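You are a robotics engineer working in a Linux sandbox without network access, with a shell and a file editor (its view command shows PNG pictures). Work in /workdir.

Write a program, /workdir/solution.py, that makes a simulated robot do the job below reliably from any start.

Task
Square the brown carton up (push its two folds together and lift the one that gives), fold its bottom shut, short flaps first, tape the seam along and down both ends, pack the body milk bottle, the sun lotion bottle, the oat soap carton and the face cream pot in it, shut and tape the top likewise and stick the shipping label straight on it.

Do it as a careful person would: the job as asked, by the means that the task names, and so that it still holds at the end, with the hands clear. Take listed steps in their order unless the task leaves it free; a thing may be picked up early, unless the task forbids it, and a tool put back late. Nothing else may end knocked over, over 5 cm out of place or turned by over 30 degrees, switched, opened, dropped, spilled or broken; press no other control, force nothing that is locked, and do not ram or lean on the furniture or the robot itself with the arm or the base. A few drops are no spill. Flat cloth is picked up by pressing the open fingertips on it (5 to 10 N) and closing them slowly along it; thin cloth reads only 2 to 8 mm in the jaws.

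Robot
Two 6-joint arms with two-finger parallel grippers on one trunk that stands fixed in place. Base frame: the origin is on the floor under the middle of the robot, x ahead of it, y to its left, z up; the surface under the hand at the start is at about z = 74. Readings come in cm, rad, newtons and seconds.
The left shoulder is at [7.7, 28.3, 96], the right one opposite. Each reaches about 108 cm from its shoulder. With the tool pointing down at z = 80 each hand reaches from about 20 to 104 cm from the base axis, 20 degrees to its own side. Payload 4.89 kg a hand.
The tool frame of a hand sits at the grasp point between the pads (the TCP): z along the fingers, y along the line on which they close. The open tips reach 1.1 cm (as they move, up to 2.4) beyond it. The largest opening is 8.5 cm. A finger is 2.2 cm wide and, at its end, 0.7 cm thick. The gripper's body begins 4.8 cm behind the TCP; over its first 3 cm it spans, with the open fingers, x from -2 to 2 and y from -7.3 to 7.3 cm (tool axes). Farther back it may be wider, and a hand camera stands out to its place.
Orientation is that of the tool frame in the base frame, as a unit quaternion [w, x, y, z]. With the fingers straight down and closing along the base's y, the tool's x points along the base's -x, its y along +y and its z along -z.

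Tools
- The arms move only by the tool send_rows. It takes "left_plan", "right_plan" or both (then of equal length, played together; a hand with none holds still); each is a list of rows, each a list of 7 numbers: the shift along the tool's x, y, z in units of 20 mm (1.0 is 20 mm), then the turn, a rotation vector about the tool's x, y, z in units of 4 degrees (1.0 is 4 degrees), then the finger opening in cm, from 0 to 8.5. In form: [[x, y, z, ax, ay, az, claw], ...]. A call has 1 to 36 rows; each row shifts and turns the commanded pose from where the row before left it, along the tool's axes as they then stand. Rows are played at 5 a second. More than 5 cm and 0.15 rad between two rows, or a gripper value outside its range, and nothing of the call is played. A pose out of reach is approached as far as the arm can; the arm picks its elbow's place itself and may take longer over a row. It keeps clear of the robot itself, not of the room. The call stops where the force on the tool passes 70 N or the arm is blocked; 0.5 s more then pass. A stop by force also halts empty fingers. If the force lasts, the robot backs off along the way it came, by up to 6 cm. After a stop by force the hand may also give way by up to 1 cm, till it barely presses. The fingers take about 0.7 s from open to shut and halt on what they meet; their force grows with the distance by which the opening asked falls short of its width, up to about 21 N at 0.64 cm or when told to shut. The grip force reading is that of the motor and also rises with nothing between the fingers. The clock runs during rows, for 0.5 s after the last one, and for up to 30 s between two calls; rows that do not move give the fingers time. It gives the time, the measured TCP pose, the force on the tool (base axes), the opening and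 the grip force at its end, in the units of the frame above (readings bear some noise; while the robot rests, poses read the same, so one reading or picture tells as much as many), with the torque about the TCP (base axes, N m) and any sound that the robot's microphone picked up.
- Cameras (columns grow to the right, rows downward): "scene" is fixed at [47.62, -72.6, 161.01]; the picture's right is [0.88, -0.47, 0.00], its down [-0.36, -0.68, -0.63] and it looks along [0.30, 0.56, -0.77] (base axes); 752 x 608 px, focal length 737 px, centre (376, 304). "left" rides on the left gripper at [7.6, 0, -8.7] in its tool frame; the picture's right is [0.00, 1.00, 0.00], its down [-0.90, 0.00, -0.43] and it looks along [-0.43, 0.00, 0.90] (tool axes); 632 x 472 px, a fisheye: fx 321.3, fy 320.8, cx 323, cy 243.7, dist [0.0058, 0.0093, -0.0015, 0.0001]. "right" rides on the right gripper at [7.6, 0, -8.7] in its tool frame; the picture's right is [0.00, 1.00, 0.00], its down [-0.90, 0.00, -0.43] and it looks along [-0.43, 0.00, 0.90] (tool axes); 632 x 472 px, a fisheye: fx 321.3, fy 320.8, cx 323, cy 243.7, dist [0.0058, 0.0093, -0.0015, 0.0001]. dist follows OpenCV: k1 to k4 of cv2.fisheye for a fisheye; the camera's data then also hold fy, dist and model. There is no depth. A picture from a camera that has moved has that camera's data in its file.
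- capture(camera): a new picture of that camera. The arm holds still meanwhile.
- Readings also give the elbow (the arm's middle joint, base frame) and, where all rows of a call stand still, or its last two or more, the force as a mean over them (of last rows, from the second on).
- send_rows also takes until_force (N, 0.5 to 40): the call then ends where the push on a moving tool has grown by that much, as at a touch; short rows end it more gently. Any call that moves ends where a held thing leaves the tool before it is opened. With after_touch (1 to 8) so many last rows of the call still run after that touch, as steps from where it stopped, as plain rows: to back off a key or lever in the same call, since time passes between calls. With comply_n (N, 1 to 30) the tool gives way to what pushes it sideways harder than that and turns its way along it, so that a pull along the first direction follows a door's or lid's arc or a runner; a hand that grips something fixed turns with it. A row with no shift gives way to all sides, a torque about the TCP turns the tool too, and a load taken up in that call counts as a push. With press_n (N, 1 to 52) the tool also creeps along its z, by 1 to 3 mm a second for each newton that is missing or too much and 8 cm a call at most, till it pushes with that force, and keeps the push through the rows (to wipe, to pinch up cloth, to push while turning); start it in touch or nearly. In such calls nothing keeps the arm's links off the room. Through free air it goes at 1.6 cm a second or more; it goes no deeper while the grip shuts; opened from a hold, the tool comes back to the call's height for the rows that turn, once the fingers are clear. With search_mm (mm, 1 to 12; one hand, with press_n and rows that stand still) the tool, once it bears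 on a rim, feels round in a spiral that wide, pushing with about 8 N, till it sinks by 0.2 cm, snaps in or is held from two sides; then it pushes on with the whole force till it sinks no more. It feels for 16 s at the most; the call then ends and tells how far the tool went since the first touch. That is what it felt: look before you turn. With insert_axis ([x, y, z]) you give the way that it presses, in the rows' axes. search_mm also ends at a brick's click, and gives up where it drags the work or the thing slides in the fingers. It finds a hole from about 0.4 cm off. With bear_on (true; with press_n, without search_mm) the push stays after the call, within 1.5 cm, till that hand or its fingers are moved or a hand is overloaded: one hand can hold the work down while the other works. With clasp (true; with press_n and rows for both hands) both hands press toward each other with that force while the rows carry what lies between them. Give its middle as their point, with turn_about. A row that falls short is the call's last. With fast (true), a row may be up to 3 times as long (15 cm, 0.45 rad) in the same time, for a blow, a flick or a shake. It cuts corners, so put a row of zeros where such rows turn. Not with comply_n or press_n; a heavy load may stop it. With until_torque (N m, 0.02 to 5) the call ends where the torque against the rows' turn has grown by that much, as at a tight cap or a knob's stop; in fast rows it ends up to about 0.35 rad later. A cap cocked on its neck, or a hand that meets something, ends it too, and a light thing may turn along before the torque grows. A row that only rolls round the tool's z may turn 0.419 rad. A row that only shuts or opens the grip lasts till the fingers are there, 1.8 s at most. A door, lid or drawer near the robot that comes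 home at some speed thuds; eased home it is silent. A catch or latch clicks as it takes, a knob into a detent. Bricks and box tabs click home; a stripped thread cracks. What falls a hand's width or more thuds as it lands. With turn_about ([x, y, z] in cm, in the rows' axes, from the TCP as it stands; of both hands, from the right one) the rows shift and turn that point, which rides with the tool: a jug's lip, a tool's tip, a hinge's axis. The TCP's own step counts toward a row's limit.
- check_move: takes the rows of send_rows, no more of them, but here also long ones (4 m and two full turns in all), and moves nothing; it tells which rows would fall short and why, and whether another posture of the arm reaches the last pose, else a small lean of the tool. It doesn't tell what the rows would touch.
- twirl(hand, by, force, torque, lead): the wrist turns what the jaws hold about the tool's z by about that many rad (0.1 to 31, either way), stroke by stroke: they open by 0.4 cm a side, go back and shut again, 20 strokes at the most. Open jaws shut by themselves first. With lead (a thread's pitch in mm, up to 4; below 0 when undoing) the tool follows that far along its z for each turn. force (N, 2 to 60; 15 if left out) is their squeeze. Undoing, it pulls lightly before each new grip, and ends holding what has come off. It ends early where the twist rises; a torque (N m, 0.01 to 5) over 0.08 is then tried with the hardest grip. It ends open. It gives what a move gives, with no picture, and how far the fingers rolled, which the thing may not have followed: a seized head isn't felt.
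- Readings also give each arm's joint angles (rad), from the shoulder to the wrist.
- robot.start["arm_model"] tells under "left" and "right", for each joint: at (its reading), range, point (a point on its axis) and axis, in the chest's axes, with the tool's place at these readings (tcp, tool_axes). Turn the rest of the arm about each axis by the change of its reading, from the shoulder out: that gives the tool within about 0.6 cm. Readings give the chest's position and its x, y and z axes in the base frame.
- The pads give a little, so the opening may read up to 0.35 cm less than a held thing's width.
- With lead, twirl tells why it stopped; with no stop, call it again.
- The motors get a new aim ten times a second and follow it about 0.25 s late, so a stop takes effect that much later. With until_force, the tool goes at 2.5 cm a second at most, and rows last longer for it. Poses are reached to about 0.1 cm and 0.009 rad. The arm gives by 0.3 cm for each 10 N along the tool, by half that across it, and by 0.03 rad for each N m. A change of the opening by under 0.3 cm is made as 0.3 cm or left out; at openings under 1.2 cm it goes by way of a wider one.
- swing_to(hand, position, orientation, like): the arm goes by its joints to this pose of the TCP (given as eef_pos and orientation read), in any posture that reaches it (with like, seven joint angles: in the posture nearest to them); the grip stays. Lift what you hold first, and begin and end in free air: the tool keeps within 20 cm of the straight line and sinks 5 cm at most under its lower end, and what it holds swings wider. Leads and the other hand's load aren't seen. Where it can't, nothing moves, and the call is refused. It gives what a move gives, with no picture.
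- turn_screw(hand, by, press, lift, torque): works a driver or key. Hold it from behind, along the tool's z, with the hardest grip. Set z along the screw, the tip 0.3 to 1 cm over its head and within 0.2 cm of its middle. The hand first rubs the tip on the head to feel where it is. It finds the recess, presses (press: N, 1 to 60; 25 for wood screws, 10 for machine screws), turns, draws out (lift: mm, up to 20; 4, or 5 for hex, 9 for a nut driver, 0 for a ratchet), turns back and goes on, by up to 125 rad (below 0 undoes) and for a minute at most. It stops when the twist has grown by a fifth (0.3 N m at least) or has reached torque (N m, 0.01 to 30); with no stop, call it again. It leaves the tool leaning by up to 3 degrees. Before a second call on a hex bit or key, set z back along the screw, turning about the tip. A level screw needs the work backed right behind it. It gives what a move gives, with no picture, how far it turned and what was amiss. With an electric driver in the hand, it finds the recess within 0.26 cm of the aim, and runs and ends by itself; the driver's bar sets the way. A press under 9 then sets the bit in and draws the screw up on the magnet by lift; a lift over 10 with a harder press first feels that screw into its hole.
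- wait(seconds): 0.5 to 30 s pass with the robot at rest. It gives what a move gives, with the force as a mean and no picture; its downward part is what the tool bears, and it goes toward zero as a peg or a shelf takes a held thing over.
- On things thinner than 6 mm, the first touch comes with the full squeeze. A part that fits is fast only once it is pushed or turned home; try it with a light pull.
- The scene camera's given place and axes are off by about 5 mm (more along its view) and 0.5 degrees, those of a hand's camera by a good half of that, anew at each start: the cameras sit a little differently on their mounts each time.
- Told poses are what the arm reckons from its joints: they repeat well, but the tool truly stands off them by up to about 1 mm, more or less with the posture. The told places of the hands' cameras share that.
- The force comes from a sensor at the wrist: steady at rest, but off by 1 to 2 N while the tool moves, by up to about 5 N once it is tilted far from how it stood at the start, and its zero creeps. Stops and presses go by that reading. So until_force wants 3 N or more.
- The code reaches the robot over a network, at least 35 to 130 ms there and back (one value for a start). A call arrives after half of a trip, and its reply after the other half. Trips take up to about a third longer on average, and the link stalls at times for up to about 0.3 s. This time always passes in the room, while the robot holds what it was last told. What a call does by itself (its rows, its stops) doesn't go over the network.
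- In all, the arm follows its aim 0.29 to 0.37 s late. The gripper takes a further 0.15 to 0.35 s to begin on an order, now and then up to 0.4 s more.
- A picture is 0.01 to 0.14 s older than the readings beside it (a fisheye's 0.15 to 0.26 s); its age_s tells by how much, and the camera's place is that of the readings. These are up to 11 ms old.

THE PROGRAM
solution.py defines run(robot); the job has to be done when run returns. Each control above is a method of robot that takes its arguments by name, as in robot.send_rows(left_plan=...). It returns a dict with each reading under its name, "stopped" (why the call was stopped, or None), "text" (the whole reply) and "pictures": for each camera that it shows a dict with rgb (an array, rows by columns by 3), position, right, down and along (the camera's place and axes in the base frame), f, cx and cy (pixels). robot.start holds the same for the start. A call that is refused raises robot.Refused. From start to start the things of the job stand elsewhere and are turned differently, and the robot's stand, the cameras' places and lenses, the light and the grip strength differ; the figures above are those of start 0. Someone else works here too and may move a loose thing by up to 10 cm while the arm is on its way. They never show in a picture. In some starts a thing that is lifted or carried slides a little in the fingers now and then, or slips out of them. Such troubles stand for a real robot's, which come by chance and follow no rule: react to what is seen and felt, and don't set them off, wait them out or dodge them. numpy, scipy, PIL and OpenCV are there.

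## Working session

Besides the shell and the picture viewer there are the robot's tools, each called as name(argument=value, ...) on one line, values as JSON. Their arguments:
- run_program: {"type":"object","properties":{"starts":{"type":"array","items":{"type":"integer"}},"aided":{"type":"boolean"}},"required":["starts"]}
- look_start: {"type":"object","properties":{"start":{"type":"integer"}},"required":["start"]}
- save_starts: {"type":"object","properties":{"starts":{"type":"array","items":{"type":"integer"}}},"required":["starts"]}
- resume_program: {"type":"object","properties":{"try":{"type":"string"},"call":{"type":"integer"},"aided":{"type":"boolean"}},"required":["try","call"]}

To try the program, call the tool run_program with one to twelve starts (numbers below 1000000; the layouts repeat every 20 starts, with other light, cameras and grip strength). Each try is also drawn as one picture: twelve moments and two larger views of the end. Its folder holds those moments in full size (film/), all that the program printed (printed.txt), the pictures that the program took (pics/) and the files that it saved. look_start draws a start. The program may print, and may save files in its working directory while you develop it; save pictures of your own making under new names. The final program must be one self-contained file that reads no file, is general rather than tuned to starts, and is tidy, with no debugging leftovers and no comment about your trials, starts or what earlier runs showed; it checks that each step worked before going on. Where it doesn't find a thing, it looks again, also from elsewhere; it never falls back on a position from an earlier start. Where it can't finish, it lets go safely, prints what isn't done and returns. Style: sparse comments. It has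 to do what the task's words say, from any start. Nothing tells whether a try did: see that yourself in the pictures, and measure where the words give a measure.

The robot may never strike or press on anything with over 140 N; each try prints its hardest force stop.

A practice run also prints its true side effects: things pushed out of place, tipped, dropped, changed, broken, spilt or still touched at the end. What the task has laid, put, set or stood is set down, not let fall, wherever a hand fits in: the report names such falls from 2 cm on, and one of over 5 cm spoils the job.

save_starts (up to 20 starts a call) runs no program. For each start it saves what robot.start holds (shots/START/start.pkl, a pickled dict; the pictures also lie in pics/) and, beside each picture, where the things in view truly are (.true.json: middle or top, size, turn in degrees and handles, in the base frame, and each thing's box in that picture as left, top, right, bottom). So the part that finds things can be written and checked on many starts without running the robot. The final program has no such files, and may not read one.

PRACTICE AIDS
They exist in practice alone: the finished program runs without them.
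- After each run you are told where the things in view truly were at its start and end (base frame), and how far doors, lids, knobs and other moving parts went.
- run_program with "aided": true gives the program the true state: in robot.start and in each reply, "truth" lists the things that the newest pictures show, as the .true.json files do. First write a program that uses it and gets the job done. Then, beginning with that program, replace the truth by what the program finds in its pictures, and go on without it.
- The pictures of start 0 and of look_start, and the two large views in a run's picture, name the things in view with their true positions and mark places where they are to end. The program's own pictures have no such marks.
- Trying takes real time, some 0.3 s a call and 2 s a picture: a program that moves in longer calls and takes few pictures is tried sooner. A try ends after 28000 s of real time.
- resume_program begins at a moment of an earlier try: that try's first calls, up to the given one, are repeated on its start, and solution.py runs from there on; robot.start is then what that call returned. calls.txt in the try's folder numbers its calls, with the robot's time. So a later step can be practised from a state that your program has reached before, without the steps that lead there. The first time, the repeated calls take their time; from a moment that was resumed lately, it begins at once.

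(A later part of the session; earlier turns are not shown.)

```bash
cd /workdir; grep -h -o "stopped in row[^'\"]*" runs/*/printed.txt runs/*/log.txt | awk '{ if (length($0)>100) print }' | sed 's/[0-9][0-9.]*/N/g' | sort | uniq -c | sort -rn | cut -c1-420 | head -6; cat runs/014_start8/log.txt 2>/dev/null | cut -c1-190 | head -24;  cat runs/015_start8/log.txt | cut -c1-190 | head -22; cut -c1-200 runs/023_start8/log.txt | head -12
```

```text
      3 stopped in row N (right hand): the force on the tool changed by as much as was asked; the commanded pose now lies on the row
      1 stopped in row N (left hand): the held thing left the tool; the commanded pose is now the measured one
5 down: l(53.0 19.2 76.2) F(0.3 0.1 1.1) g5.0 r(53.0 -19.1 77.6) F(0.4 0.3 0.3) g5.0 W2 C(54.8 6.2 74.2)-90/0 
7 push: l(53.0 18.2 76.3) F(0.6 31.2 2.7) g5.0 r(53.1 -18.0 77.7) F(0.0 -30.5 -0.1) g5.4 W3 C(54.8 6.0 74.2)-90/0 
9 lift: l(53.0 18.1 76.3) F(0.0 28.0 2.5) g5.0 r(53.1 -17.9 79.9) F(-0.4 -26.2 2.8) g5.3 W11 C(54.8 5.9 74.2)-90/0 
12 lift: l(53.0 16.5 76.2) F(0.0 5.9 -0.1) g5.0 r(53.1 -17.3 85.7) F(0.1 -5.9 1.4) g5.0 W36 C(54.8 4.2 74.2)-90/0 
15 up: l(53.0 11.7 76.4) F(0.6 5.0 -1.6) g5.0 r(53.0 -15.1 91.0) F(0.4 -3.5 3.5) g5.0 W72 C(54.8 -1.0 74.4)-90/1 
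17 up: l(52.9 8.8 76.4) F(0.8 2.4 -3.6) g5.0 r(53.1 -10.7 91.6) F(-0.8 -0.1 10.2) g5.0 W102 C(54.8 -4.5 74.8)-90/3 
{'name': 'brown carton back wall', 'centre': [54.8, -2.0, 89.9], 'moves': 'turns', 'axis': [-1.0, 0.0, 0.0], 'pivot': [54.9, -13.0, 89.1], 'now': 77.5, 'shut_open': [90.0, 0.0]}
19 press: l(53.0 9.2 76.3) F(0.4 2.2 -1.6) g5.0 r(53.1 -8.9 90.7) F(0.4 0.0 4.1) g5.0 W110 C(54.8 -4.8 74.3)-90/0 
{'name': 'brown carton back wall', 'centre': [54.8, 0.3, 88.7], 'moves': 'turns', 'axis': [-1.0, 0.0, 0.0], 'pivot': [54.8, -10.7, 88.4], 'now': 69.7, 'shut_open': [90.0, 0.0]}
21 left away: l(53.0 23.2 90.4) F(0.8 1.3 -0.2) g5.0 r(53.0 -8.9 90.6) F(1.2 -0.3 1.9) g5.0 W110 C(54.8 -4.8 74.2)-90/0 
23 bend: r(53.0 -4.6 89.5) F(-0.2 -1.3 1.1) g5.0 W121 C(54.8 -3.1 74.2)-90/0 
25 bend: r(53.1 -0.6 87.6) F(0.2 -0.8 1.2) g5.0 W133 C(54.9 -1.6 74.2)-91/0 
28 bend: r(53.2 2.1 87.1) F(-0.3 -10.8 30.8) g5.2 W135 C(55.1 0.5 74.2)-91/0 
30 back: l(53.0 23.2 90.4) F(0.5 1.0 -0.3) g5.0 r(53.0 -1.1 87.9) F(0.1 0.2 0.7) g4.9 W131 C(54.9 -1.2 74.2)-90/0 
{'name': 'brown carton back wall', 'centre': [54.9, 8.6, 85.9], 'moves': 'turns', 'axis': [-1.0, 0.0, 0.0], 'pivot': [54.9, -2.4, 85.7], 'now': 49.4, 'shut_open': [90.0, 0.0]}
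36 beside: l(54.0 14.2 82.8) F(0.2 2.5 -0.2) g5.0 r(54.0 -16.7 82.8) F(1.3 0.2 -0.5) g4.9 W88 C(54.8 0.4 74.2)-91/0 
38 clasp: l(54.0 12.1 82.8) F(0.3 18.4 -0.2) T[-0.13, -0.01, -0.21] g5.0 r(54.0 -14.6 82.8) F(0.6 -15.3 -0.6) T[-0.1, -0.08, -0.1] g5.0 W90 C(54.9 -1.3 74.2)-90/0 
44 tip: l(59.8 13.3 91.9) F(-1.1 14.0 0.7) T[0.02, -0.15, -0.11] g5.1 r(59.8 -13.3 91.8) F(1.0 -13.9 -0.9) T[-0.15, 0.01, 0.18] g5.0 W90 C(51.1 0.0 90.9)-90/90 
46 set: l(59.8 13.3 87.7) F(-1.3 14.7 0.5) T[0.01, -0.16, -0.07] g5.1 r(59.7 -13.4 87.5) F(0.7 -14.0 -0.3) T[-0.18, -0.04, 0.2] g5.0 W90 C(51.1 0.0 86.7)-90/90 
49 free: l(58.8 20.0 108.0) F(0.0 0.6 -0.5) g5.0 r(58.8 -19.9 107.9) F(0.3 0.6 -0.4) g4.9 W90 C(51.1 0.0 86.6)-90/90 
{'name': 'brown carton', 'centre': [51.1, 0.0, 86.6], 'size': [22.0, 10.1, 0.4], 'yaw': -90.0, 'tilt': 90, 'foot_top_z': [81.6, 91.7]}
{'name': 'brown carton inside', 'top': [58.7, 0.0, 91.1], 'size': [20.8, 13.8], 'yaw': -90.0}
{'name': 'brown carton right bottom flap', 'centre': [58.8, -11.2, 95.1], 'handles': [[56.4, -11.2, 98.1]], 'moves': 'turns', 'axis': [-1.0, 0.0, 0.0], 'pivot': [58.8, -11.2, 91.3], 'now': -
{'name': 'brown carton left bottom flap', 'centre': [58.7, 11.2, 95.1], 'handles': [[61.1, 11.2, 98.1]], 'moves': 'turns', 'axis': [1.0, 0.0, 0.0], 'pivot': [58.7, 11.2, 91.3], 'now': -0.0, 
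54 grip: l(58.8 11.2 97.5) F(-0.2 1.7 1.0) g0.4 r(58.8 -11.1 97.5) F(0.3 -1.9 -0.3) g0.4 W90 C(51.1 0.0 86.6)-90/90 
58 turned: l(48.3 3.8 97.5) F(-0.3 0.4 0.3) g0.4 r(69.3 -3.7 97.6) F(0.3 -0.4 -0.5) g0.4 W89 C(56.2 -7.2 86.7)-19/90 
61 let go: l(48.3 3.8 105.0) F(0.6 -0.1 -0.1) g4.0 r(69.3 -3.7 105.1) F(0.1 -0.2 -0.4) g4.0 W89 C(56.1 -7.2 86.6)-19/90 
65 outside: l(46.8 4.3 98.7) F(-0.2 0.7 0.5) g0.0 r(70.8 -4.3 98.8) F(0.6 -0.4 -0.3) g0.0 W89 C(56.1 -7.2 86.6)-19/90 
68 short 90: l(52.7 2.2 94.3) F(-2.7 0.6 5.2) g0.0 r(65.0 -2.1 94.4) F(1.5 -1.0 4.1) g0.0 W89 Lb84 Rb84 C(56.5 -7.3 86.6)-19/90 
70 short 105: l(52.5 2.3 93.4) F(3.8 -1.2 4.9) g0.0 r(65.2 -2.1 93.5) F(-3.1 1.4 3.9) g0.0 W89 Lb99 Rb98 C(56.5 -7.2 86.6)-19/90 
71 short 120: l(52.2 2.4 92.5) F(1.2 0.0 5.5) g0.0 r(65.4 -2.2 92.5) F(-1.8 -0.5 3.9) g0.0 W89 Lb116 Rb113 C(56.5 -7.2 86.6)-19/90 
72 short 135: l(51.9 2.5 91.5) F(2.0 0.0 5.5) g0.0 r(65.8 -2.4 91.5) F(-1.1 0.2 4.4) g0.0 W89 Lb133 Rb127 C(56.5 -7.2 86.6)-19/90 
73 short 142: l(51.6 2.6 91.1) F(3.4 -0.7 4.0) g0.0 r(66.0 -2.5 91.0) F(-2.1 -0.2 3.6) g0.0 W89 Lb140 Rb134 C(56.5 -7.2 86.6)-19/90 
75 short off: l(52.0 2.4 97.4) F(0.1 0.4 -0.5) g0.0 r(65.6 -2.4 97.5) F(-0.2 -0.1 -0.5) g0.0 W89 Lb74 Rb70 C(56.5 -7.3 86.6)-19/90 
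77 short off: l(51.4 2.6 105.4) F(0.3 0.7 -0.6) g0.0 r(66.2 -2.6 105.4) F(-0.1 -0.3 -0.4) g0.0 W89 Lb74 Rb70 C(56.5 -7.3 86.6)-19/90 
81 outside: l(62.2 9.2 98.5) F(0.5 1.8 0.3) g5.0 r(55.4 -9.1 98.6) F(-0.2 -0.7 0.3) g5.0 W89 Lb74 Rb70 C(56.4 -7.3 86.6)-20/90 
82 long 20: l(62.0 8.5 98.7) F(13.3 35.6 0.2) g5.1 r(55.9 -8.3 98.5) F(-13.4 -34.5 1.2) g5.1 W90 Fb9 Bb8 Lb74 Rb70 C(56.7 -7.2 86.6)-20/90 
84 long 50: l(62.1 8.6 98.6) F(2.7 6.7 2.8) g5.0 r(56.0 -8.2 98.6) F(-3.0 -7.5 3.7) g4.9 W90 Fb9 Bb8 Lb74 Rb70 C(56.8 -7.2 86.6)-20/90 ['stopped in row 4 (left hand): the force on the tool p
85 long 80: l(62.2 8.7 98.6) F(2.5 6.3 4.4) g5.0 r(56.1 -8.1 98.5) F(-4.4 -6.8 4.2) g4.8 W90 Fb9 Bb8 Lb74 Rb71 Bt2 C(56.9 -7.0 86.6)-20/90 ['stopped in row 5 (right hand): the force on the t
87 long 90: l(62.4 8.8 98.4) F(3.6 6.9 1.2) g5.2 r(56.3 -8.0 98.3) F(-2.3 -5.9 2.4) g5.0 W90 Fb9 Bb8 Lb74 Rb71 Bt2 C(57.0 -6.9 86.7)-20/90 ['stopped in row 5 (right hand): the force on the t
88 long 94: l(62.5 9.0 98.4) F(1.5 8.6 5.8) g4.9 r(56.4 -8.0 98.1) F(-4.7 -7.6 4.9) g4.7 W90 Fb9 Bb8 Lb74 Rb71 Bt2 C(57.1 -6.8 86.6)-20/90 ['stopped in row 5 (right hand): the force on the t
91 long off: l(62.6 8.9 98.3) F(0.4 6.6 2.8) g4.8 r(56.6 -8.0 98.0) F(-1.9 -5.7 1.9) g4.9 W90 Fb9 Bb8 Lb74 Rb72 C(57.1 -6.8 86.6)-20/90 
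289 beside: l(62.6 13.0 87.3) F(0.5 2.3 0.2) g5.0 r(54.1 -11.2 87.2) F(1.6 -0.5 -0.5) g5.0 W88 Fb90 Bb90 Lb94 Rb91 C(56.6 -6.6 86.6)-19/90 
291 clasp: l(61.6 10.2 87.3) F(4.5 14.8 -1.5) g5.0 r(55.1 -8.3 87.2) F(-3.2 -13.3 0.1) g5.0 W88 Fb90 Bb90 Lb94 Rb91 C(56.6 -6.5 86.6)-19/90 
297 tip: l(66.0 9.1 92.7) F(3.8 11.4 0.2) g5.0 r(59.5 -9.4 92.6) F(-4.1 -11.6 -0.8) g5.0 W88 Fb90 Bb90 Lb92 Rb90 C(59.7 -7.2 91.7)55/90 
299 set: l(66.0 9.0 86.7) F(4.1 10.1 7.7) g5.1 r(59.4 -9.5 86.3) F(-5.4 -13.6 2.0) g5.1 W88 Fb90 Bb90 Lb92 Rb90 C(59.6 -7.3 85.5)71/88 
301 free: l(66.8 13.0 101.2) F(-1.1 0.1 1.3) g5.0 r(57.7 -13.2 101.1) F(0.6 0.0 -1.0) g5.0 W88 Fb90 Bb90 Lb92 Rb90 C(59.6 -7.3 85.3)71/88 
306 beside: l(64.3 12.8 86.0) F(1.2 3.8 -0.5) g5.0 r(55.9 -11.5 85.8) F(0.9 -1.0 -0.5) g5.0 W88 Fb90 Bb90 Lb92 Rb90 C(59.6 -7.3 85.3)71/88 
308 clasp: l(63.3 10.0 86.0) F(4.2 15.8 -0.1) g5.0 r(57.0 -8.6 85.9) F(-1.8 -13.6 1.9) g5.1 W88 Fb90 Bb90 Lb92 Rb90 C(59.7 -7.3 85.5)69/89 
313 tip: l(65.8 9.1 91.0) F(2.3 12.3 1.6) g5.0 r(59.5 -9.5 90.8) F(-2.6 -12.4 -1.9) g5.1 W88 Fb90 Bb90 Lb91 Rb90 C(59.8 -7.3 88.5)160/89 
316 set: l(65.8 9.2 81.6) F(1.6 11.4 2.9) g5.0 r(59.5 -9.4 81.5) F(-2.0 -11.3 0.6) g5.1 W88 Fb90 Bb90 Lb91 Rb90 C(59.8 -7.3 79.2)160/89 
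319 free: l(66.7 13.0 101.1) F(0.0 0.1 0.3) g5.0 r(57.6 -13.2 101.1) F(0.5 0.1 -0.7) g5.0 W88 Fb90 Bb90 C(59.8 -7.3 79.2)160/90 
{'name': 'brown carton', 'centre': [59.8, -7.3, 79.2], 'size': [22.0, 10.1, 0.4], 'yaw': 160.0, 'tilt': 90, 'foot_top_z': [74.2, 84.3]} {'name': 'brown carton back wall', 'centre': [64.6, 7.3, 79.2], 
321 inside: l(63.8 5.1 91.8) F(-0.8 0.8 -0.1) g5.0 r(60.2 -5.1 91.6) F(0.2 -0.3 -0.4) g5.0 W88 Fb90 Bb90 Lb91 C(59.8 -7.3 79.2)160/90 
```

```bash
cd /workdir; ls; ls dev src; cat src/a_head.py; cat src/c_see.py
```

```text
dev
pics
runs
shots
solution.py
src
start0
view
dev:
base.py
cam.py
common.py
dbg.py
dry.py
fake.py
geo.py
insp.py
k1.py
k2.py
k3.py
kin.py
last.sh
lay.py
mont.py
t1.py
t10.py
t11.py
t12.py
t13.py
t14.py
t15.py
t16.py
t17.py
t18.py
t19.py
t2.py
t20.py
t21.py
t22.py
t23.py
t24.py
t25.py
t3.py
t4.py
t5.py
t6.py
t7.py
t8.py
t9.py
v1.py
v2.py
v3.py
v4.py

src:
a_head.py
c_see.py
"""Sets up a flat carton, tapes its bottom, packs it, tapes its top and labels it.

Lengths are in cm and angles in degrees. A pose on the table is (x, y, yaw).
"""
import itertools
import math

import cv2
import numpy as np
from scipy import ndimage, optimize, sparse
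from scipy.sparse import csgraph
from scipy.spatial.transform import Rotation

X, Y, Z = np.eye(3)
HANDS = ("left", "right")
TABLE = 74.0
WIDE = 8.5


class Failed(Exception):
    """A step that cannot be finished."""


def vec(*parts):
    return np.array(parts, float)


def norm(v):
    return float(np.linalg.norm(v))


def unit(v):
    return np.asarray(v, float) / norm(v)


def sind(angle):
    return math.sin(math.radians(angle))


def cosd(angle):
    return math.cos(math.radians(angle))


def wrap(angle, period=360.0):
    return (angle + period / 2) % period - period / 2


def heading(yaw):
    return vec(cosd(yaw), sind(yaw), 0)


def bearing(v):
    return math.degrees(math.atan2(v[1], v[0]))


def spot(pose, height=0.0):
    return vec(pose[0], pose[1], TABLE + height)


def turn(axis, angle):
    x, y, z = unit(axis)
    K = np.array([[0, -z, y], [z, 0, -x], [-y, x, 0]])
    return np.eye(3) + sind(angle) * K + (1 - cosd(angle)) * K @ K


def placed(points, pose):
    """Points of a thing, measured from its spot on the table, in the base frame."""
    return np.asarray(points, float) @ turn(Z, pose[2]).T + spot(pose)


class View:
    """A hand camera's picture, as log brightness, redness and blueness against the table's colour."""

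    def __init__(self, picture, shift=np.zeros(3), white=None):
        self.lens = picture
        self.eye = np.array(picture["position"], float) + shift
        self.axes = np.column_stack([picture[k] for k in ("right", "down", "along")])
        r, g, b = np.log(cv2.GaussianBlur(picture["rgb"].astype(np.float32), (0, 0), 0.7) + 2).transpose(2, 0, 1)
        tone = np.dstack([g, r - g, b - g])
        if white is None:
            pale = tone[(g > np.percentile(g, 60)) & (abs(r - g - 0.07) < 0.2) & (abs(b - g + 0.22) < 0.25)]
            white = np.median(pale, axis=0)
            for _ in range(6):
                white = np.median(pale[np.abs(pale - white)[:, 1:].max(axis=1) < 0.05], axis=0)
        self.white = white
        self.tone = tone - white

    def pixels(self, points, shift=0.0):
        x, y, z = np.moveaxis((points - self.eye - shift) @ self.axes, -1, 0)
        r = np.hypot(x, y) + 1e-9
        angle = np.arctan2(r, z)
        scale = angle * np.polyval([*self.lens["dist"][::-1], 1.0], angle ** 2) / r
        return np.stack([self.lens["cx"] + self.lens["f"] * x * scale,
                         self.lens["cy"] + self.lens["fy"] * y * scale], -1).astype(np.float32)

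    def at(self, points):
        """Colours at a grid of points in space; black outside the picture."""
        return cv2.remap(self.tone, self.pixels(points), None, cv2.INTER_LINEAR, borderValue=(-4, 0, 0))


def best_of(value, start, steps, rounds=2):
    """The nearest maximum of a function."""
    x = np.array(start, float)
    for scale in 0.4 ** np.arange(rounds):
        x = optimize.minimize(lambda p: -value(p), x, method="Nelder-Mead", options=dict(
            initial_simplex=np.vstack([x, x + np.diag(steps) * scale]), xatol=0.02, fatol=1e9, maxfev=70 * len(x))).x
    return x


def mount_error(view, position, axes):
    """How far a hand camera sits from its told place (tool axes), by the outline of the open fingertips."""
    outline = [((1.1, 4.9, 1.12), (1.1, 4.3, 1.12), Z), ((1.0, 4.25, 1.12), (-1.0, 4.25, 1.12), -Y),
               ((-1.1, 4.25, 1.0), (-1.1, 4.25, -1.5), -Y)]
    sides = [np.vstack([(np.linspace(a, b, 12) + out * gap) * (1, s, 1) for a, b, out in outline for s in (1, -1)])
             @ axes.T + position for gap in (0.08, -0.08)]

    def contrast(shifts):
        light = [cv2.remap(view.tone[..., 0], view.pixels(side, (np.atleast_2d(shifts) @ axes.T)[:, None]), None,
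                           cv2.INTER_LINEAR) for side in sides]
        return np.tanh(light[0] - light[1]).sum(axis=1)

    tried = np.array(list(itertools.product(np.linspace(-0.8, 0.8, 21), repeat=3)))
    return best_of(lambda shift: contrast(shift)[0], tried[contrast(tried).argmax()], [0.06] * 3)


COLOURS = {
    "table": [(0.0, 0.0), (0.02, -0.17)],
    "white": [(-0.05, 0.13)],
    "card": [(0.16, -0.19), (0.25, -0.35)],
    "tape": [(0.39, -0.75)],
    "yellow": [(0.11, -0.65), (0.14, -0.95)],
    "green": [(-0.23, -0.2)],
    "blue": [(-0.4, 0.59)],
    "orange": [(0.47, -0.52)],
    "red": [(0.9, 0.0)],
}


def likeness(tone, *names):
    """From 1 where the colour is one of the named to -1 where it is another; 0 where it is too dark to tell."""
    def distance(named):
        return np.min([np.hypot(tone[..., 1] - a, 0.6 * (tone[..., 2] - b)) for name, shades in COLOURS.items()
                       for a, b in shades if (name in names) == named], axis=0)
    dark = np.clip((-0.75 - tone[..., 0]) * 5, 0, 1) * (tone[..., 1] < 0.12) + (tone[..., 0] < -1.7)
    return (np.tanh((distance(False) - distance(True)) * 20) * (1 - np.minimum(dark, 1))).astype(np.float32)


def block(xs, ys, zs):
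    return np.array(list(itertools.product(xs, ys, zs)), float)


def drum(radius, zs, x=0.0, y=0.0):
    return np.array([(x + radius * cosd(a), y + radius * sind(a), z) for a in range(0, 360, 15) for z in zs])


class Patch:
    """A square of the table, with all that a view shows in front of it."""

    def __init__(self, view, centre, half, fine):
        self.eye, self.fine = view.eye, fine
        self.corner = vec(centre[0] - half, centre[1] - half)
        steps = np.arange(int(2 * half * fine)) / fine
        xs, ys = np.meshgrid(self.corner[0] + steps, self.corner[1] + steps)
        self.grid = np.dstack([xs, ys, np.full_like(xs, TABLE)])
        self.tone = view.at(self.grid)

    def lifted(self, points, height):
        """Where the sight lines through the points cross that height over the table."""
        rays = points - self.eye
        return self.eye + rays * ((TABLE + height - self.eye[2]) / np.minimum(rays[..., 2:], -1.0))

    def silhouette(self, solids):
        mask = np.zeros(self.grid.shape[:2], np.uint8)
        for points in solids:
            cells = (self.lifted(points, 0)[:, :2] - self.corner) * self.fine * 16
            cv2.fillConvexPoly(mask, cv2.convexHull(cells.round().astype(np.int32)), 1, shift=4)
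        return mask

    def peak(self, score, size, height):
        blurred = cv2.GaussianBlur(np.maximum(score, 0), (0, 0), size * self.fine / 2)
        return self.lifted(self.grid[np.unravel_index(blurred.argmax(), blurred.shape)], height)


def fit(scored, solids, starts, steps):
    """Fits a model's silhouette to pairs of patch and score. Gives its values and the share that agrees."""
    def value(values):
        shape = solids(values)
        return sum(cv2.sumElems(score * patch.silhouette(shape))[0] / patch.fine ** 2 for patch, score in scored)

    values = best_of(value, max(starts, key=value), steps)
    inside = np.concatenate([score[patch.silhouette(solids(values)) > 0] for patch, score in scored])
    return values, float((inside > 0.3).sum() / max(1, (abs(inside) > 0.3).sum(), 0.6 * len(inside)))


def locate(view, score_of, model, centre, half, fine=5.0):
    """Pose of a thing that lies somewhere round the centre, and the share of it that is seen."""
    height, size = model[0][:, 2].max(), np.ptp(model[0][:, :2], axis=0).min() / 2
    wide = Patch(view, centre, half, 2.0)
    seed = wide.peak(score_of(wide.tone), size, height)
    reach = max(np.hypot(*points[:, :2].T).max() for points in model)
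    near = Patch(view, wide.lifted(seed, 0), 1.4 * reach + 4, fine)
    return fit([(near, score_of(near.tone))], lambda pose: [placed(points, pose) for points in model],
               [(seed[0], seed[1], yaw) for yaw in range(-180, 180, 10)], (size / 4, size / 4, 6))
```

```bash
cd /workdir; cat dev/base.py dev/dbg.py dev/common.py dev/geo.py
```

```text
import math
import numpy as np
import cv2
from scipy.spatial.transform import Rotation as Rot

X, Y, Z = np.eye(3)
HANDS = ("left", "right")


def vec(*a):
    return np.array(a, float)


def unit(v):
    v = np.asarray(v, float)
    return v / np.linalg.norm(v)


def turn(axis, deg):
    return Rot.from_rotvec(unit(axis) * math.radians(deg)).as_matrix()


def frame(z, y=None, x=None):
    """Tool axes with the fingers along z and the closing line (or x) as near as given."""
    z = unit(z)
    if y is None:
        y = np.cross(z, x)
    y = unit(y - z * np.dot(y, z))
    return np.column_stack([np.cross(y, z), y, z])


def down(deg=0.0):
    return turn(Z, deg) @ frame(-Z, Y)


def quat(R):
    x, y, z, w = Rot.from_matrix(R).as_quat()
    return [float(w), float(x), float(y), float(z)]


def rotvec(R):
    return Rot.from_matrix(R).as_rotvec()


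class Arms:
    """Both arms, with the commanded poses kept track of."""

    def __init__(self, robot):
        self.robot = robot
        self.take(robot.start)
        self.gap = {h: min(8.5, self.state[h + "_finger_gap"]) for h in HANDS}
        self.gap = {h: 0.0 if self.state[h + "_grip_force"] > 15 else g for h, g in self.gap.items()}
        self.aim = {h: (self.pos(h), self.rot(h)) for h in HANDS}

    def take(self, reply):
        self.last = reply
        if "left_eef_pos" in reply:
            self.state = reply
        return reply

    def pos(self, h):
        return np.array(self.state[h + "_eef_pos"], float)

    def rot(self, h):
        w, x, y, z = self.state[h + "_orientation"]
        return Rot.from_quat([x, y, z, w]).as_matrix()

    def force(self, h):
        return np.array(self.state.get(h + "_mean force", self.state[h + "_contact_force"]), float)

    def sync(self, h):
        self.aim[h] = (self.pos(h) - self.force(h) / 25.0 * (np.linalg.norm(self.force(h)) > 6), self.rot(h))

    def play(self, paths, step=3.0, dturn=0.12, **kw):
        """paths: per hand a list of (position, axes, opening), all lists of one length; None keeps a value."""
        cur = {h: (*self.aim[h], self.gap[h]) for h in paths}
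        rows, poses = {h: [] for h in paths}, {h: [] for h in paths}
        for k in range(len(next(iter(paths.values())))):
            goal = {h: [c if w is None else w for c, w in zip(cur[h], (*paths[h][k], None, None))] for h in paths}
            n = 1
            for h in paths:
                far = np.linalg.norm(goal[h][0] - cur[h][0]) / step
                n = max(n, math.ceil(max(far, np.linalg.norm(rotvec(cur[h][1].T @ goal[h][1])) / dturn) - 1e-3))
            for h in paths:
                p, R, _ = cur[h]
                d, w = (goal[h][0] - p) / n, rotvec(R.T @ goal[h][1]) / n
                for _ in range(n):
                    rows[h].append([float(v) for v in (*(R.T @ d / 2.0), *(np.degrees(w) / 4.0), goal[h][2])])
                    p, R = p + d, R @ Rot.from_rotvec(w).as_matrix()
                    poses[h].append((p, R))
                cur[h] = (p, R, goal[h][2])
        total = len(next(iter(rows.values())))
        size = math.ceil(total / math.ceil(total / 36))
        for i in range(0, total, size):
            r = self.take(self.robot.send_rows(**{h + "_plan": rows[h][i:i + size] for h in paths}, **kw))
            cut = r["stopped"] or any("out of reach" in key for key in r)
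            for h in paths:
                self.aim[h], self.gap[h] = poses[h][i:i + size][-1], rows[h][i:i + size][-1][6]
                if cut:
                    self.sync(h)
            if cut:
                break
        return r

    def go(self, h, p=None, R=None, g=None, **kw):
        return self.play({h: [(p, R, g)]}, **kw)

    def by(self, h, d, **kw):
        return self.go(h, self.aim[h][0] + d, **kw)

    def wait(self, seconds=0.5):
        return self.take(self.robot.wait(seconds=seconds))


def tip_len(gap):
    """How far the fingertips reach beyond the TCP."""
    return float(np.interp(gap, [0, 2, 4, 6, 7.5, 8.5], [2.45, 2.42, 2.22, 1.87, 1.47, 1.12]))


def at_tip(point, R, gap=0.0, x=0.0, y=0.0):
    """TCP position that puts a point of the fingertips' end face at the given place."""
    return np.asarray(point, float) - R @ vec(x, y, tip_len(gap))

np.set_printoptions(precision=2, suppress=True, linewidth=200)
CT = np.column_stack([[0, 1, 0], [-0.903, 0, -0.43], [-0.43, 0, 0.903]])
def eye_pose(eye, target, up):
    a = unit(np.array(target, float) - eye)
    r = unit(np.cross(a, up))
    d = np.cross(a, r)
    R = Rot.from_matrix(np.column_stack([r, d, a]) @ CT.T).as_matrix()
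    return np.array(eye, float) - R @ vec(7.6, 0, -8.7), R
def truth(r):
    return {t['name'].replace('brown carton', 'C'): t for t in r.get('truth', [])}
_LOG = open('log.txt', 'w')
def log(*a):
    print(*a, file=_LOG, flush=True)
_AB = {'C left wall': 'W', 'C right wall': 'Wr', 'C front bottom flap': 'Fb', 'C back bottom flap': 'Bb', 'C left bottom flap': 'Lb', 'C right bottom flap': 'Rb',
       'C front top flap': 'Ft', 'C back top flap': 'Bt', 'C left top flap': 'Lt', 'C right top flap': 'Rt'}
def f1(v):
    return '(' + ' '.join('%.1f' % x for x in v) + ')'
def show(A, tag='', hands=HANDS, tq=False):
    s = A.state
    T = truth(A.last)
    if 'C left wall' in T: T.pop('C right wall', None)
    ang = ' '.join('%s%.0f' % (a, T[n]['now']) for n, a in _AB.items() if n in T and (abs(T[n]['now']) > 1.5))
    txt = ' '.join('%s%s F%s%s g%.1f' % (h[0], f1(A.pos(h)), f1(A.force(h)), (' T' + str(s[h + '_ft_torque'])) if tq else '', s[h + '_finger_gap']) for h in hands)
    extra = [(str(v)[:70] if k == 'stopped' else k[:40] + ':' + str(v)[:110]) for k, v in A.last.items() if not k.startswith(('left_', 'right_', 'chest', 'left joints', 'right joints', 'stopped in', 'stops so')) and k not in ('text', 'clock', 'truth', 'pictures', 'taken') and v]
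    log('%.0f %s: %s %s %s %s' % (s['clock'], tag, txt, ang, 'C%s%.0f/%.0f' % (f1(T['C']['centre']), T['C']['yaw'], T['C']['tilt']) if 'C' in T else '', extra or ''))
TABLE = 74.0
def sind(a): return math.sin(math.radians(a))
def cosd(a): return math.cos(math.radians(a))

def both(A, poses, **kw):
    return A.play({'left': [p[0] for p in poses], 'right': [p[1] for p in poses]}, **kw)

def touch(point, normal, R, gap):
    reach = 1.1 * abs(normal @ R[:, 0]) + (gap / 2 + 0.7) * abs(normal @ R[:, 1])
    return at_tip(point + normal * reach, R, gap), R, gap

def leaning(out, lean):
    return frame(-Z * cosd(lean) - out * sind(lean), x=out)

def gun_axes(d, tau):
    a = -d * sind(tau) - Z * cosd(tau)
    b = -d * cosd(tau) + Z * sind(tau)
    return np.column_stack([a, b, np.cross(a, b)])

def hold(c, across, half, sweep, lean=30, g=5.0):
    out = []
    for s in (1, -1):
        R = turn(across, sweep) @ frame(-Z * cosd(lean) - s * across * sind(lean), x=s * across)
        out.append((at_tip(c + s * across * half, R, g, x=-1.1), R, g))
    return out
```

```bash
cd /workdir; for f in t8 t10 t12; do echo "#### $f"; cat dev/$f.py; done
```

```text
#### t8
def square(A, x0, yl):
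    def pose(th, squeeze=0.0, press=0.0, up=0.0):
        y = yl - 11 * (1 - cosd(min(th, 90))) + 0.12 * max(0, th - 108)
        tl = float(np.clip((th - 50) * 0.75, 4, 44))
        R = turn(X, -tl) @ down(-90)
        hz = 0.12 + 2.2 * sind(tl)
        yy = y + (0.35 / sind(th) - (max(hz, 0.35 + 0.35 * cosd(th)) - 0.35) * cosd(th) / sind(th)) - squeeze
        L = (at_tip(vec(x0, yy, TABLE + hz + up), R, 5.0, x=-1.1), R, 5.0)
        R = turn(X, float(np.interp(th, [20, 100], [22, 6]))) @ down(0)
        c = vec(x0, y - 22 - 15 * cosd(th) + squeeze, TABLE + 0.25 + 15 * sind(th) - press + up)
        return L, (at_tip(c, R, 5.0, y=-2.5), R, 5.0)
    both(A, [pose(2, -0.8, up=15), pose(2, -0.8)]); show(A, 'down')
    both(A, [pose(2, 1.2)], step=0.5); show(A, 'push')
    both(A, [pose(5, 1.2), pose(10, 1.1)], step=0.4); show(A, 'lift')
    both(A, [pose(15, .9), pose(20, .6), pose(35, .3)], step=0.7); show(A, 'lift')
    both(A, [pose(t, .2, .1) for t in range(40, 71, 10)], step=1.2); show(A, 'up')
    both(A, [pose(t, .1, .2) for t in range(80, 101, 10)], step=1.2); show(A, 'up'); log(truth(A.last).get('C back wall'))
    both(A, [pose(108, 0, .3)], step=0.6); show(A, 'press'); log(truth(A.last).get('C back wall'))
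    robot = A.robot
    p, R, g = pose(108)[0]
    A.play({'left': [(p - 6 * R[:, 2] + 2 * Y, R, g), (p + 14 * Y + 14 * Z, R, g)]}); show(A, 'left away')
    for t in (120, 132, 142):
        A.play({'right': [pose(t - 6, 0, .2)[1], pose(t, 0, .1)[1]]}, step=1); show(A, 'bend', ['right'])
    robot.capture(camera='left')
    A.play({'right': [pose(t)[1] for t in (130, 120, 110)] + [pose(t, 0, -0.2)[1] for t in (100, 90, 80)] + [pose(80, -1, -3)[1]]}, step=1.2); A.wait(); show(A, 'back')
    log(truth(A.last).get('C back wall'))

def hold(c, across, half, sweep, lean=30, g=5.0):
    out = []
    for s in (1, -1):
        R = turn(across, sweep) @ frame(-Z * cosd(lean) - s * across * sind(lean), x=s * across)
        out.append((at_tip(c + s * across * half, R, g, x=-1.1), R, g))
    return out

def run(robot):
    A = Arms(robot)
    square(A, 53.0, 17.2)
    robot.capture(camera='scene')
    T = truth(A.last); c = np.array(T['C']['centre']) + 7.7 * Z
    both(A, [[(A.aim[h][0] + 6 * Z, None, None) for h in HANDS], hold(c + 16 * Z, Y, 13.5, -45), hold(c, Y, 13.5, -45)]); show(A, 'beside')
    both(A, [hold(c, Y, 11.35 - 0.45, -45)], step=0.6); show(A, 'clasp', tq=True)
    e = vec(c[0] + 4, 0, TABLE + 12.65)
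    both(A, [hold(c + 9 * Z, Y, 10.9, -45)] + [hold(c + 9 * Z + (e - c) * vec(1, 1, 0) * k / 6, Y, 10.9, -45 + 15 * k) for k in range(1, 7)], step=1.5); show(A, 'tip', tq=True)
    both(A, [hold(e + Z, Y, 10.9, 45), hold(e, Y, 10.9, 45)], step=0.8); show(A, 'set', tq=True)
    both(A, [hold(e, Y, 13.5, 45), hold(e + 6 * Z, Y, 18, 20), hold(e + 20 * Z, Y, 18, 0)]); show(A, 'free')
    robot.capture(camera='scene'); robot.capture(camera='left'); 
    for t in truth(A.last).values():
        if 'carton' in t['name'] and 'oat' not in t['name']: log(t)
#### t10
def touch(point, normal, R, gap):
    reach = 1.1 * abs(normal @ R[:, 0]) + (gap / 2 + 0.7) * abs(normal @ R[:, 1])
    return at_tip(point + normal * reach, R, gap), R, gap

def leaning(out, lean):
    return frame(-Z * cosd(lean) - out * sind(lean), x=out)

def run(robot):
    A = Arms(robot)
    c = vec(58.75, 0, TABLE); H = 17.7
    def grips(a, z, g):
        M = turn(Z, a)
        return [(c + M @ (s * 11.2 * Y) + z * Z, M @ down(0), g) for s in (1, -1)]
    both(A, [grips(0, 32, 4), grips(0, 23.5, 4), grips(0, 23.5, 0)]); show(A, 'grip')
    both(A, [grips(0, 24.5, 0)] + [grips(a, 24.5, 0) for a in range(10, 71, 10)] + [grips(70, 23.5, 0)], step=1.5); show(A, 'turned')
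    both(A, [grips(70, 23.5, 4), grips(70, 23.5, 4), grips(70, 23.5, 4), grips(70, 31, 4)]); show(A, 'let go')
    d = vec(-cosd(20), sind(20), 0); n = np.cross(d, Z)
    def push(out, half, h, phi, r, lean, g, off=0.0):
        P = []
        for o in (out, -out):
            nor = o * cosd(phi) + Z * sind(phi)
            P.append(touch(c + o * half + h * Z + r * (Z * cosd(phi) - o * sind(phi)) + nor * (0.18 + off), nor, leaning(o, lean), g))
        return P
    S = lambda phi, r=5.0, off=0.0: push(d, 11.18, H - 0.4, phi, r, 8, 0.0, off)
    both(A, [S(0, 11, 1.2), S(0, 5, 1.2), S(0)]); show(A, 'outside')
    both(A, [S(p) for p in range(15, 91, 15)], step=1.2); show(A, 'short 90')
    for p in (105, 120, 135, 142):
        both(A, [S(p, 4.6)], step=0.8); show(A, 'short %d' % p)
    both(A, [S(110, 4.6), S(85, 4.6), S(85, 4.6, 3)], step=1.2); show(A, 'short off')
    both(A, [S(85, 4.6, 11)]); show(A, 'short off')
    robot.capture(camera='left')
    L = lambda phi, r=5.0, off=0.0: push(n, 7.68, H, phi, r, 28, 5.0, off)
    both(A, [L(0, 11, 1.2), L(0, 5, 1.2), L(0)]); show(A, 'outside')
    for ps in ((10, 20), (35, 50), (65, 80), (90,), (94,)):
        both(A, [L(p) for p in ps], step=1.0); show(A, 'long %d' % ps[-1])
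    both(A, [L(p) for p in (75, 60, 45, 30)] + [L(30, 5, 3)], step=1.2); A.wait(); show(A, 'long off')
    robot.capture(camera='left'); robot.capture(camera='scene')
    A.wait()
#### t12
def run(robot):
    A = Arms(robot)
    c = vec(59.1, -0.1, TABLE); H = 17.7
    d = vec(-cosd(20), sind(20), 0); n = np.cross(d, Z)
    def push(out, half, h, phi, r, lean, g, off=0.0):
        P = []
        for o in (out, -out):
            nor = o * cosd(phi) + Z * sind(phi)
            P.append(touch(c + o * half + h * Z + r * (Z * cosd(phi) - o * sind(phi)) + nor * (0.18 + off), nor, leaning(o, lean), g))
        return P
    S = lambda phi, r=5.0, off=0.0: push(d, 11.18, H - 0.4, phi, r, 8, 0.0, off)
    both(A, [S(85, 4.6, 11)]); show(A, 'short off')
    L = lambda phi, r=5.0, off=0.0: push(n, 7.68, H, phi, r, 28, 5.0, off)
    both(A, [L(0, 11, 1.2), L(0, 5, 1.2), L(0)]); show(A, 'outside')
    for ps in ((10, 20), (35, 50), (65, 80), (90,), (97,)):
        both(A, [L(p) for p in ps], step=1.0); show(A, 'long %d' % ps[-1])
    A.wait(8); show(A, 'held')
    both(A, [L(p) for p in (75, 60, 45, 30)] + [L(30, 5, 3)], step=1.2); A.wait(); show(A, 'long off')
    robot.capture(camera='left')
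    Tg = turn(Y, -30) @ down(0); tp = vec(-20.3, 3.45, 0)
    p = vec(70.75, -34.7, 76.9) + tp
    R = leaning(d, 25)
    hold = lambda z, g, s=8.0: touch(c + d * s + (H + 0.18 + z) * Z, Z, R, g)
    both(A, [(hold(12, 8.5), (p + 25 * Z, Tg, 5)), (hold(5, 8.5), (p + 8 * Z, Tg, 5))]); show(A, 'above')
    A.play({'left': [hold(2, 8), hold(0, 7)]}, step=1); show(A, 'hold')
    A.play({'left': [hold(-0.7, 7)]}, step=1); show(A, 'hold')
    A.play({'right': [(p, Tg, 5), (p, Tg, 0), (p, Tg, 0), (p, Tg, 0)]}); show(A, 'grip', ['right'], tq=True)
    A.by('right', 28 * Z, step=1.5); show(A, 'lift', ['right'], tq=True)
    G = gun_axes(d, -20); o = c - d * 18 + (H + 3) * Z
    A.go('right', o + G @ tp, G @ Tg); A.wait(); show(A, 'ready', tq=True); log(truth(A.last).get('red tape gun'))
    robot.capture(camera='left'); robot.capture(camera='right'); robot.capture(camera='scene')
    A.wait()
```

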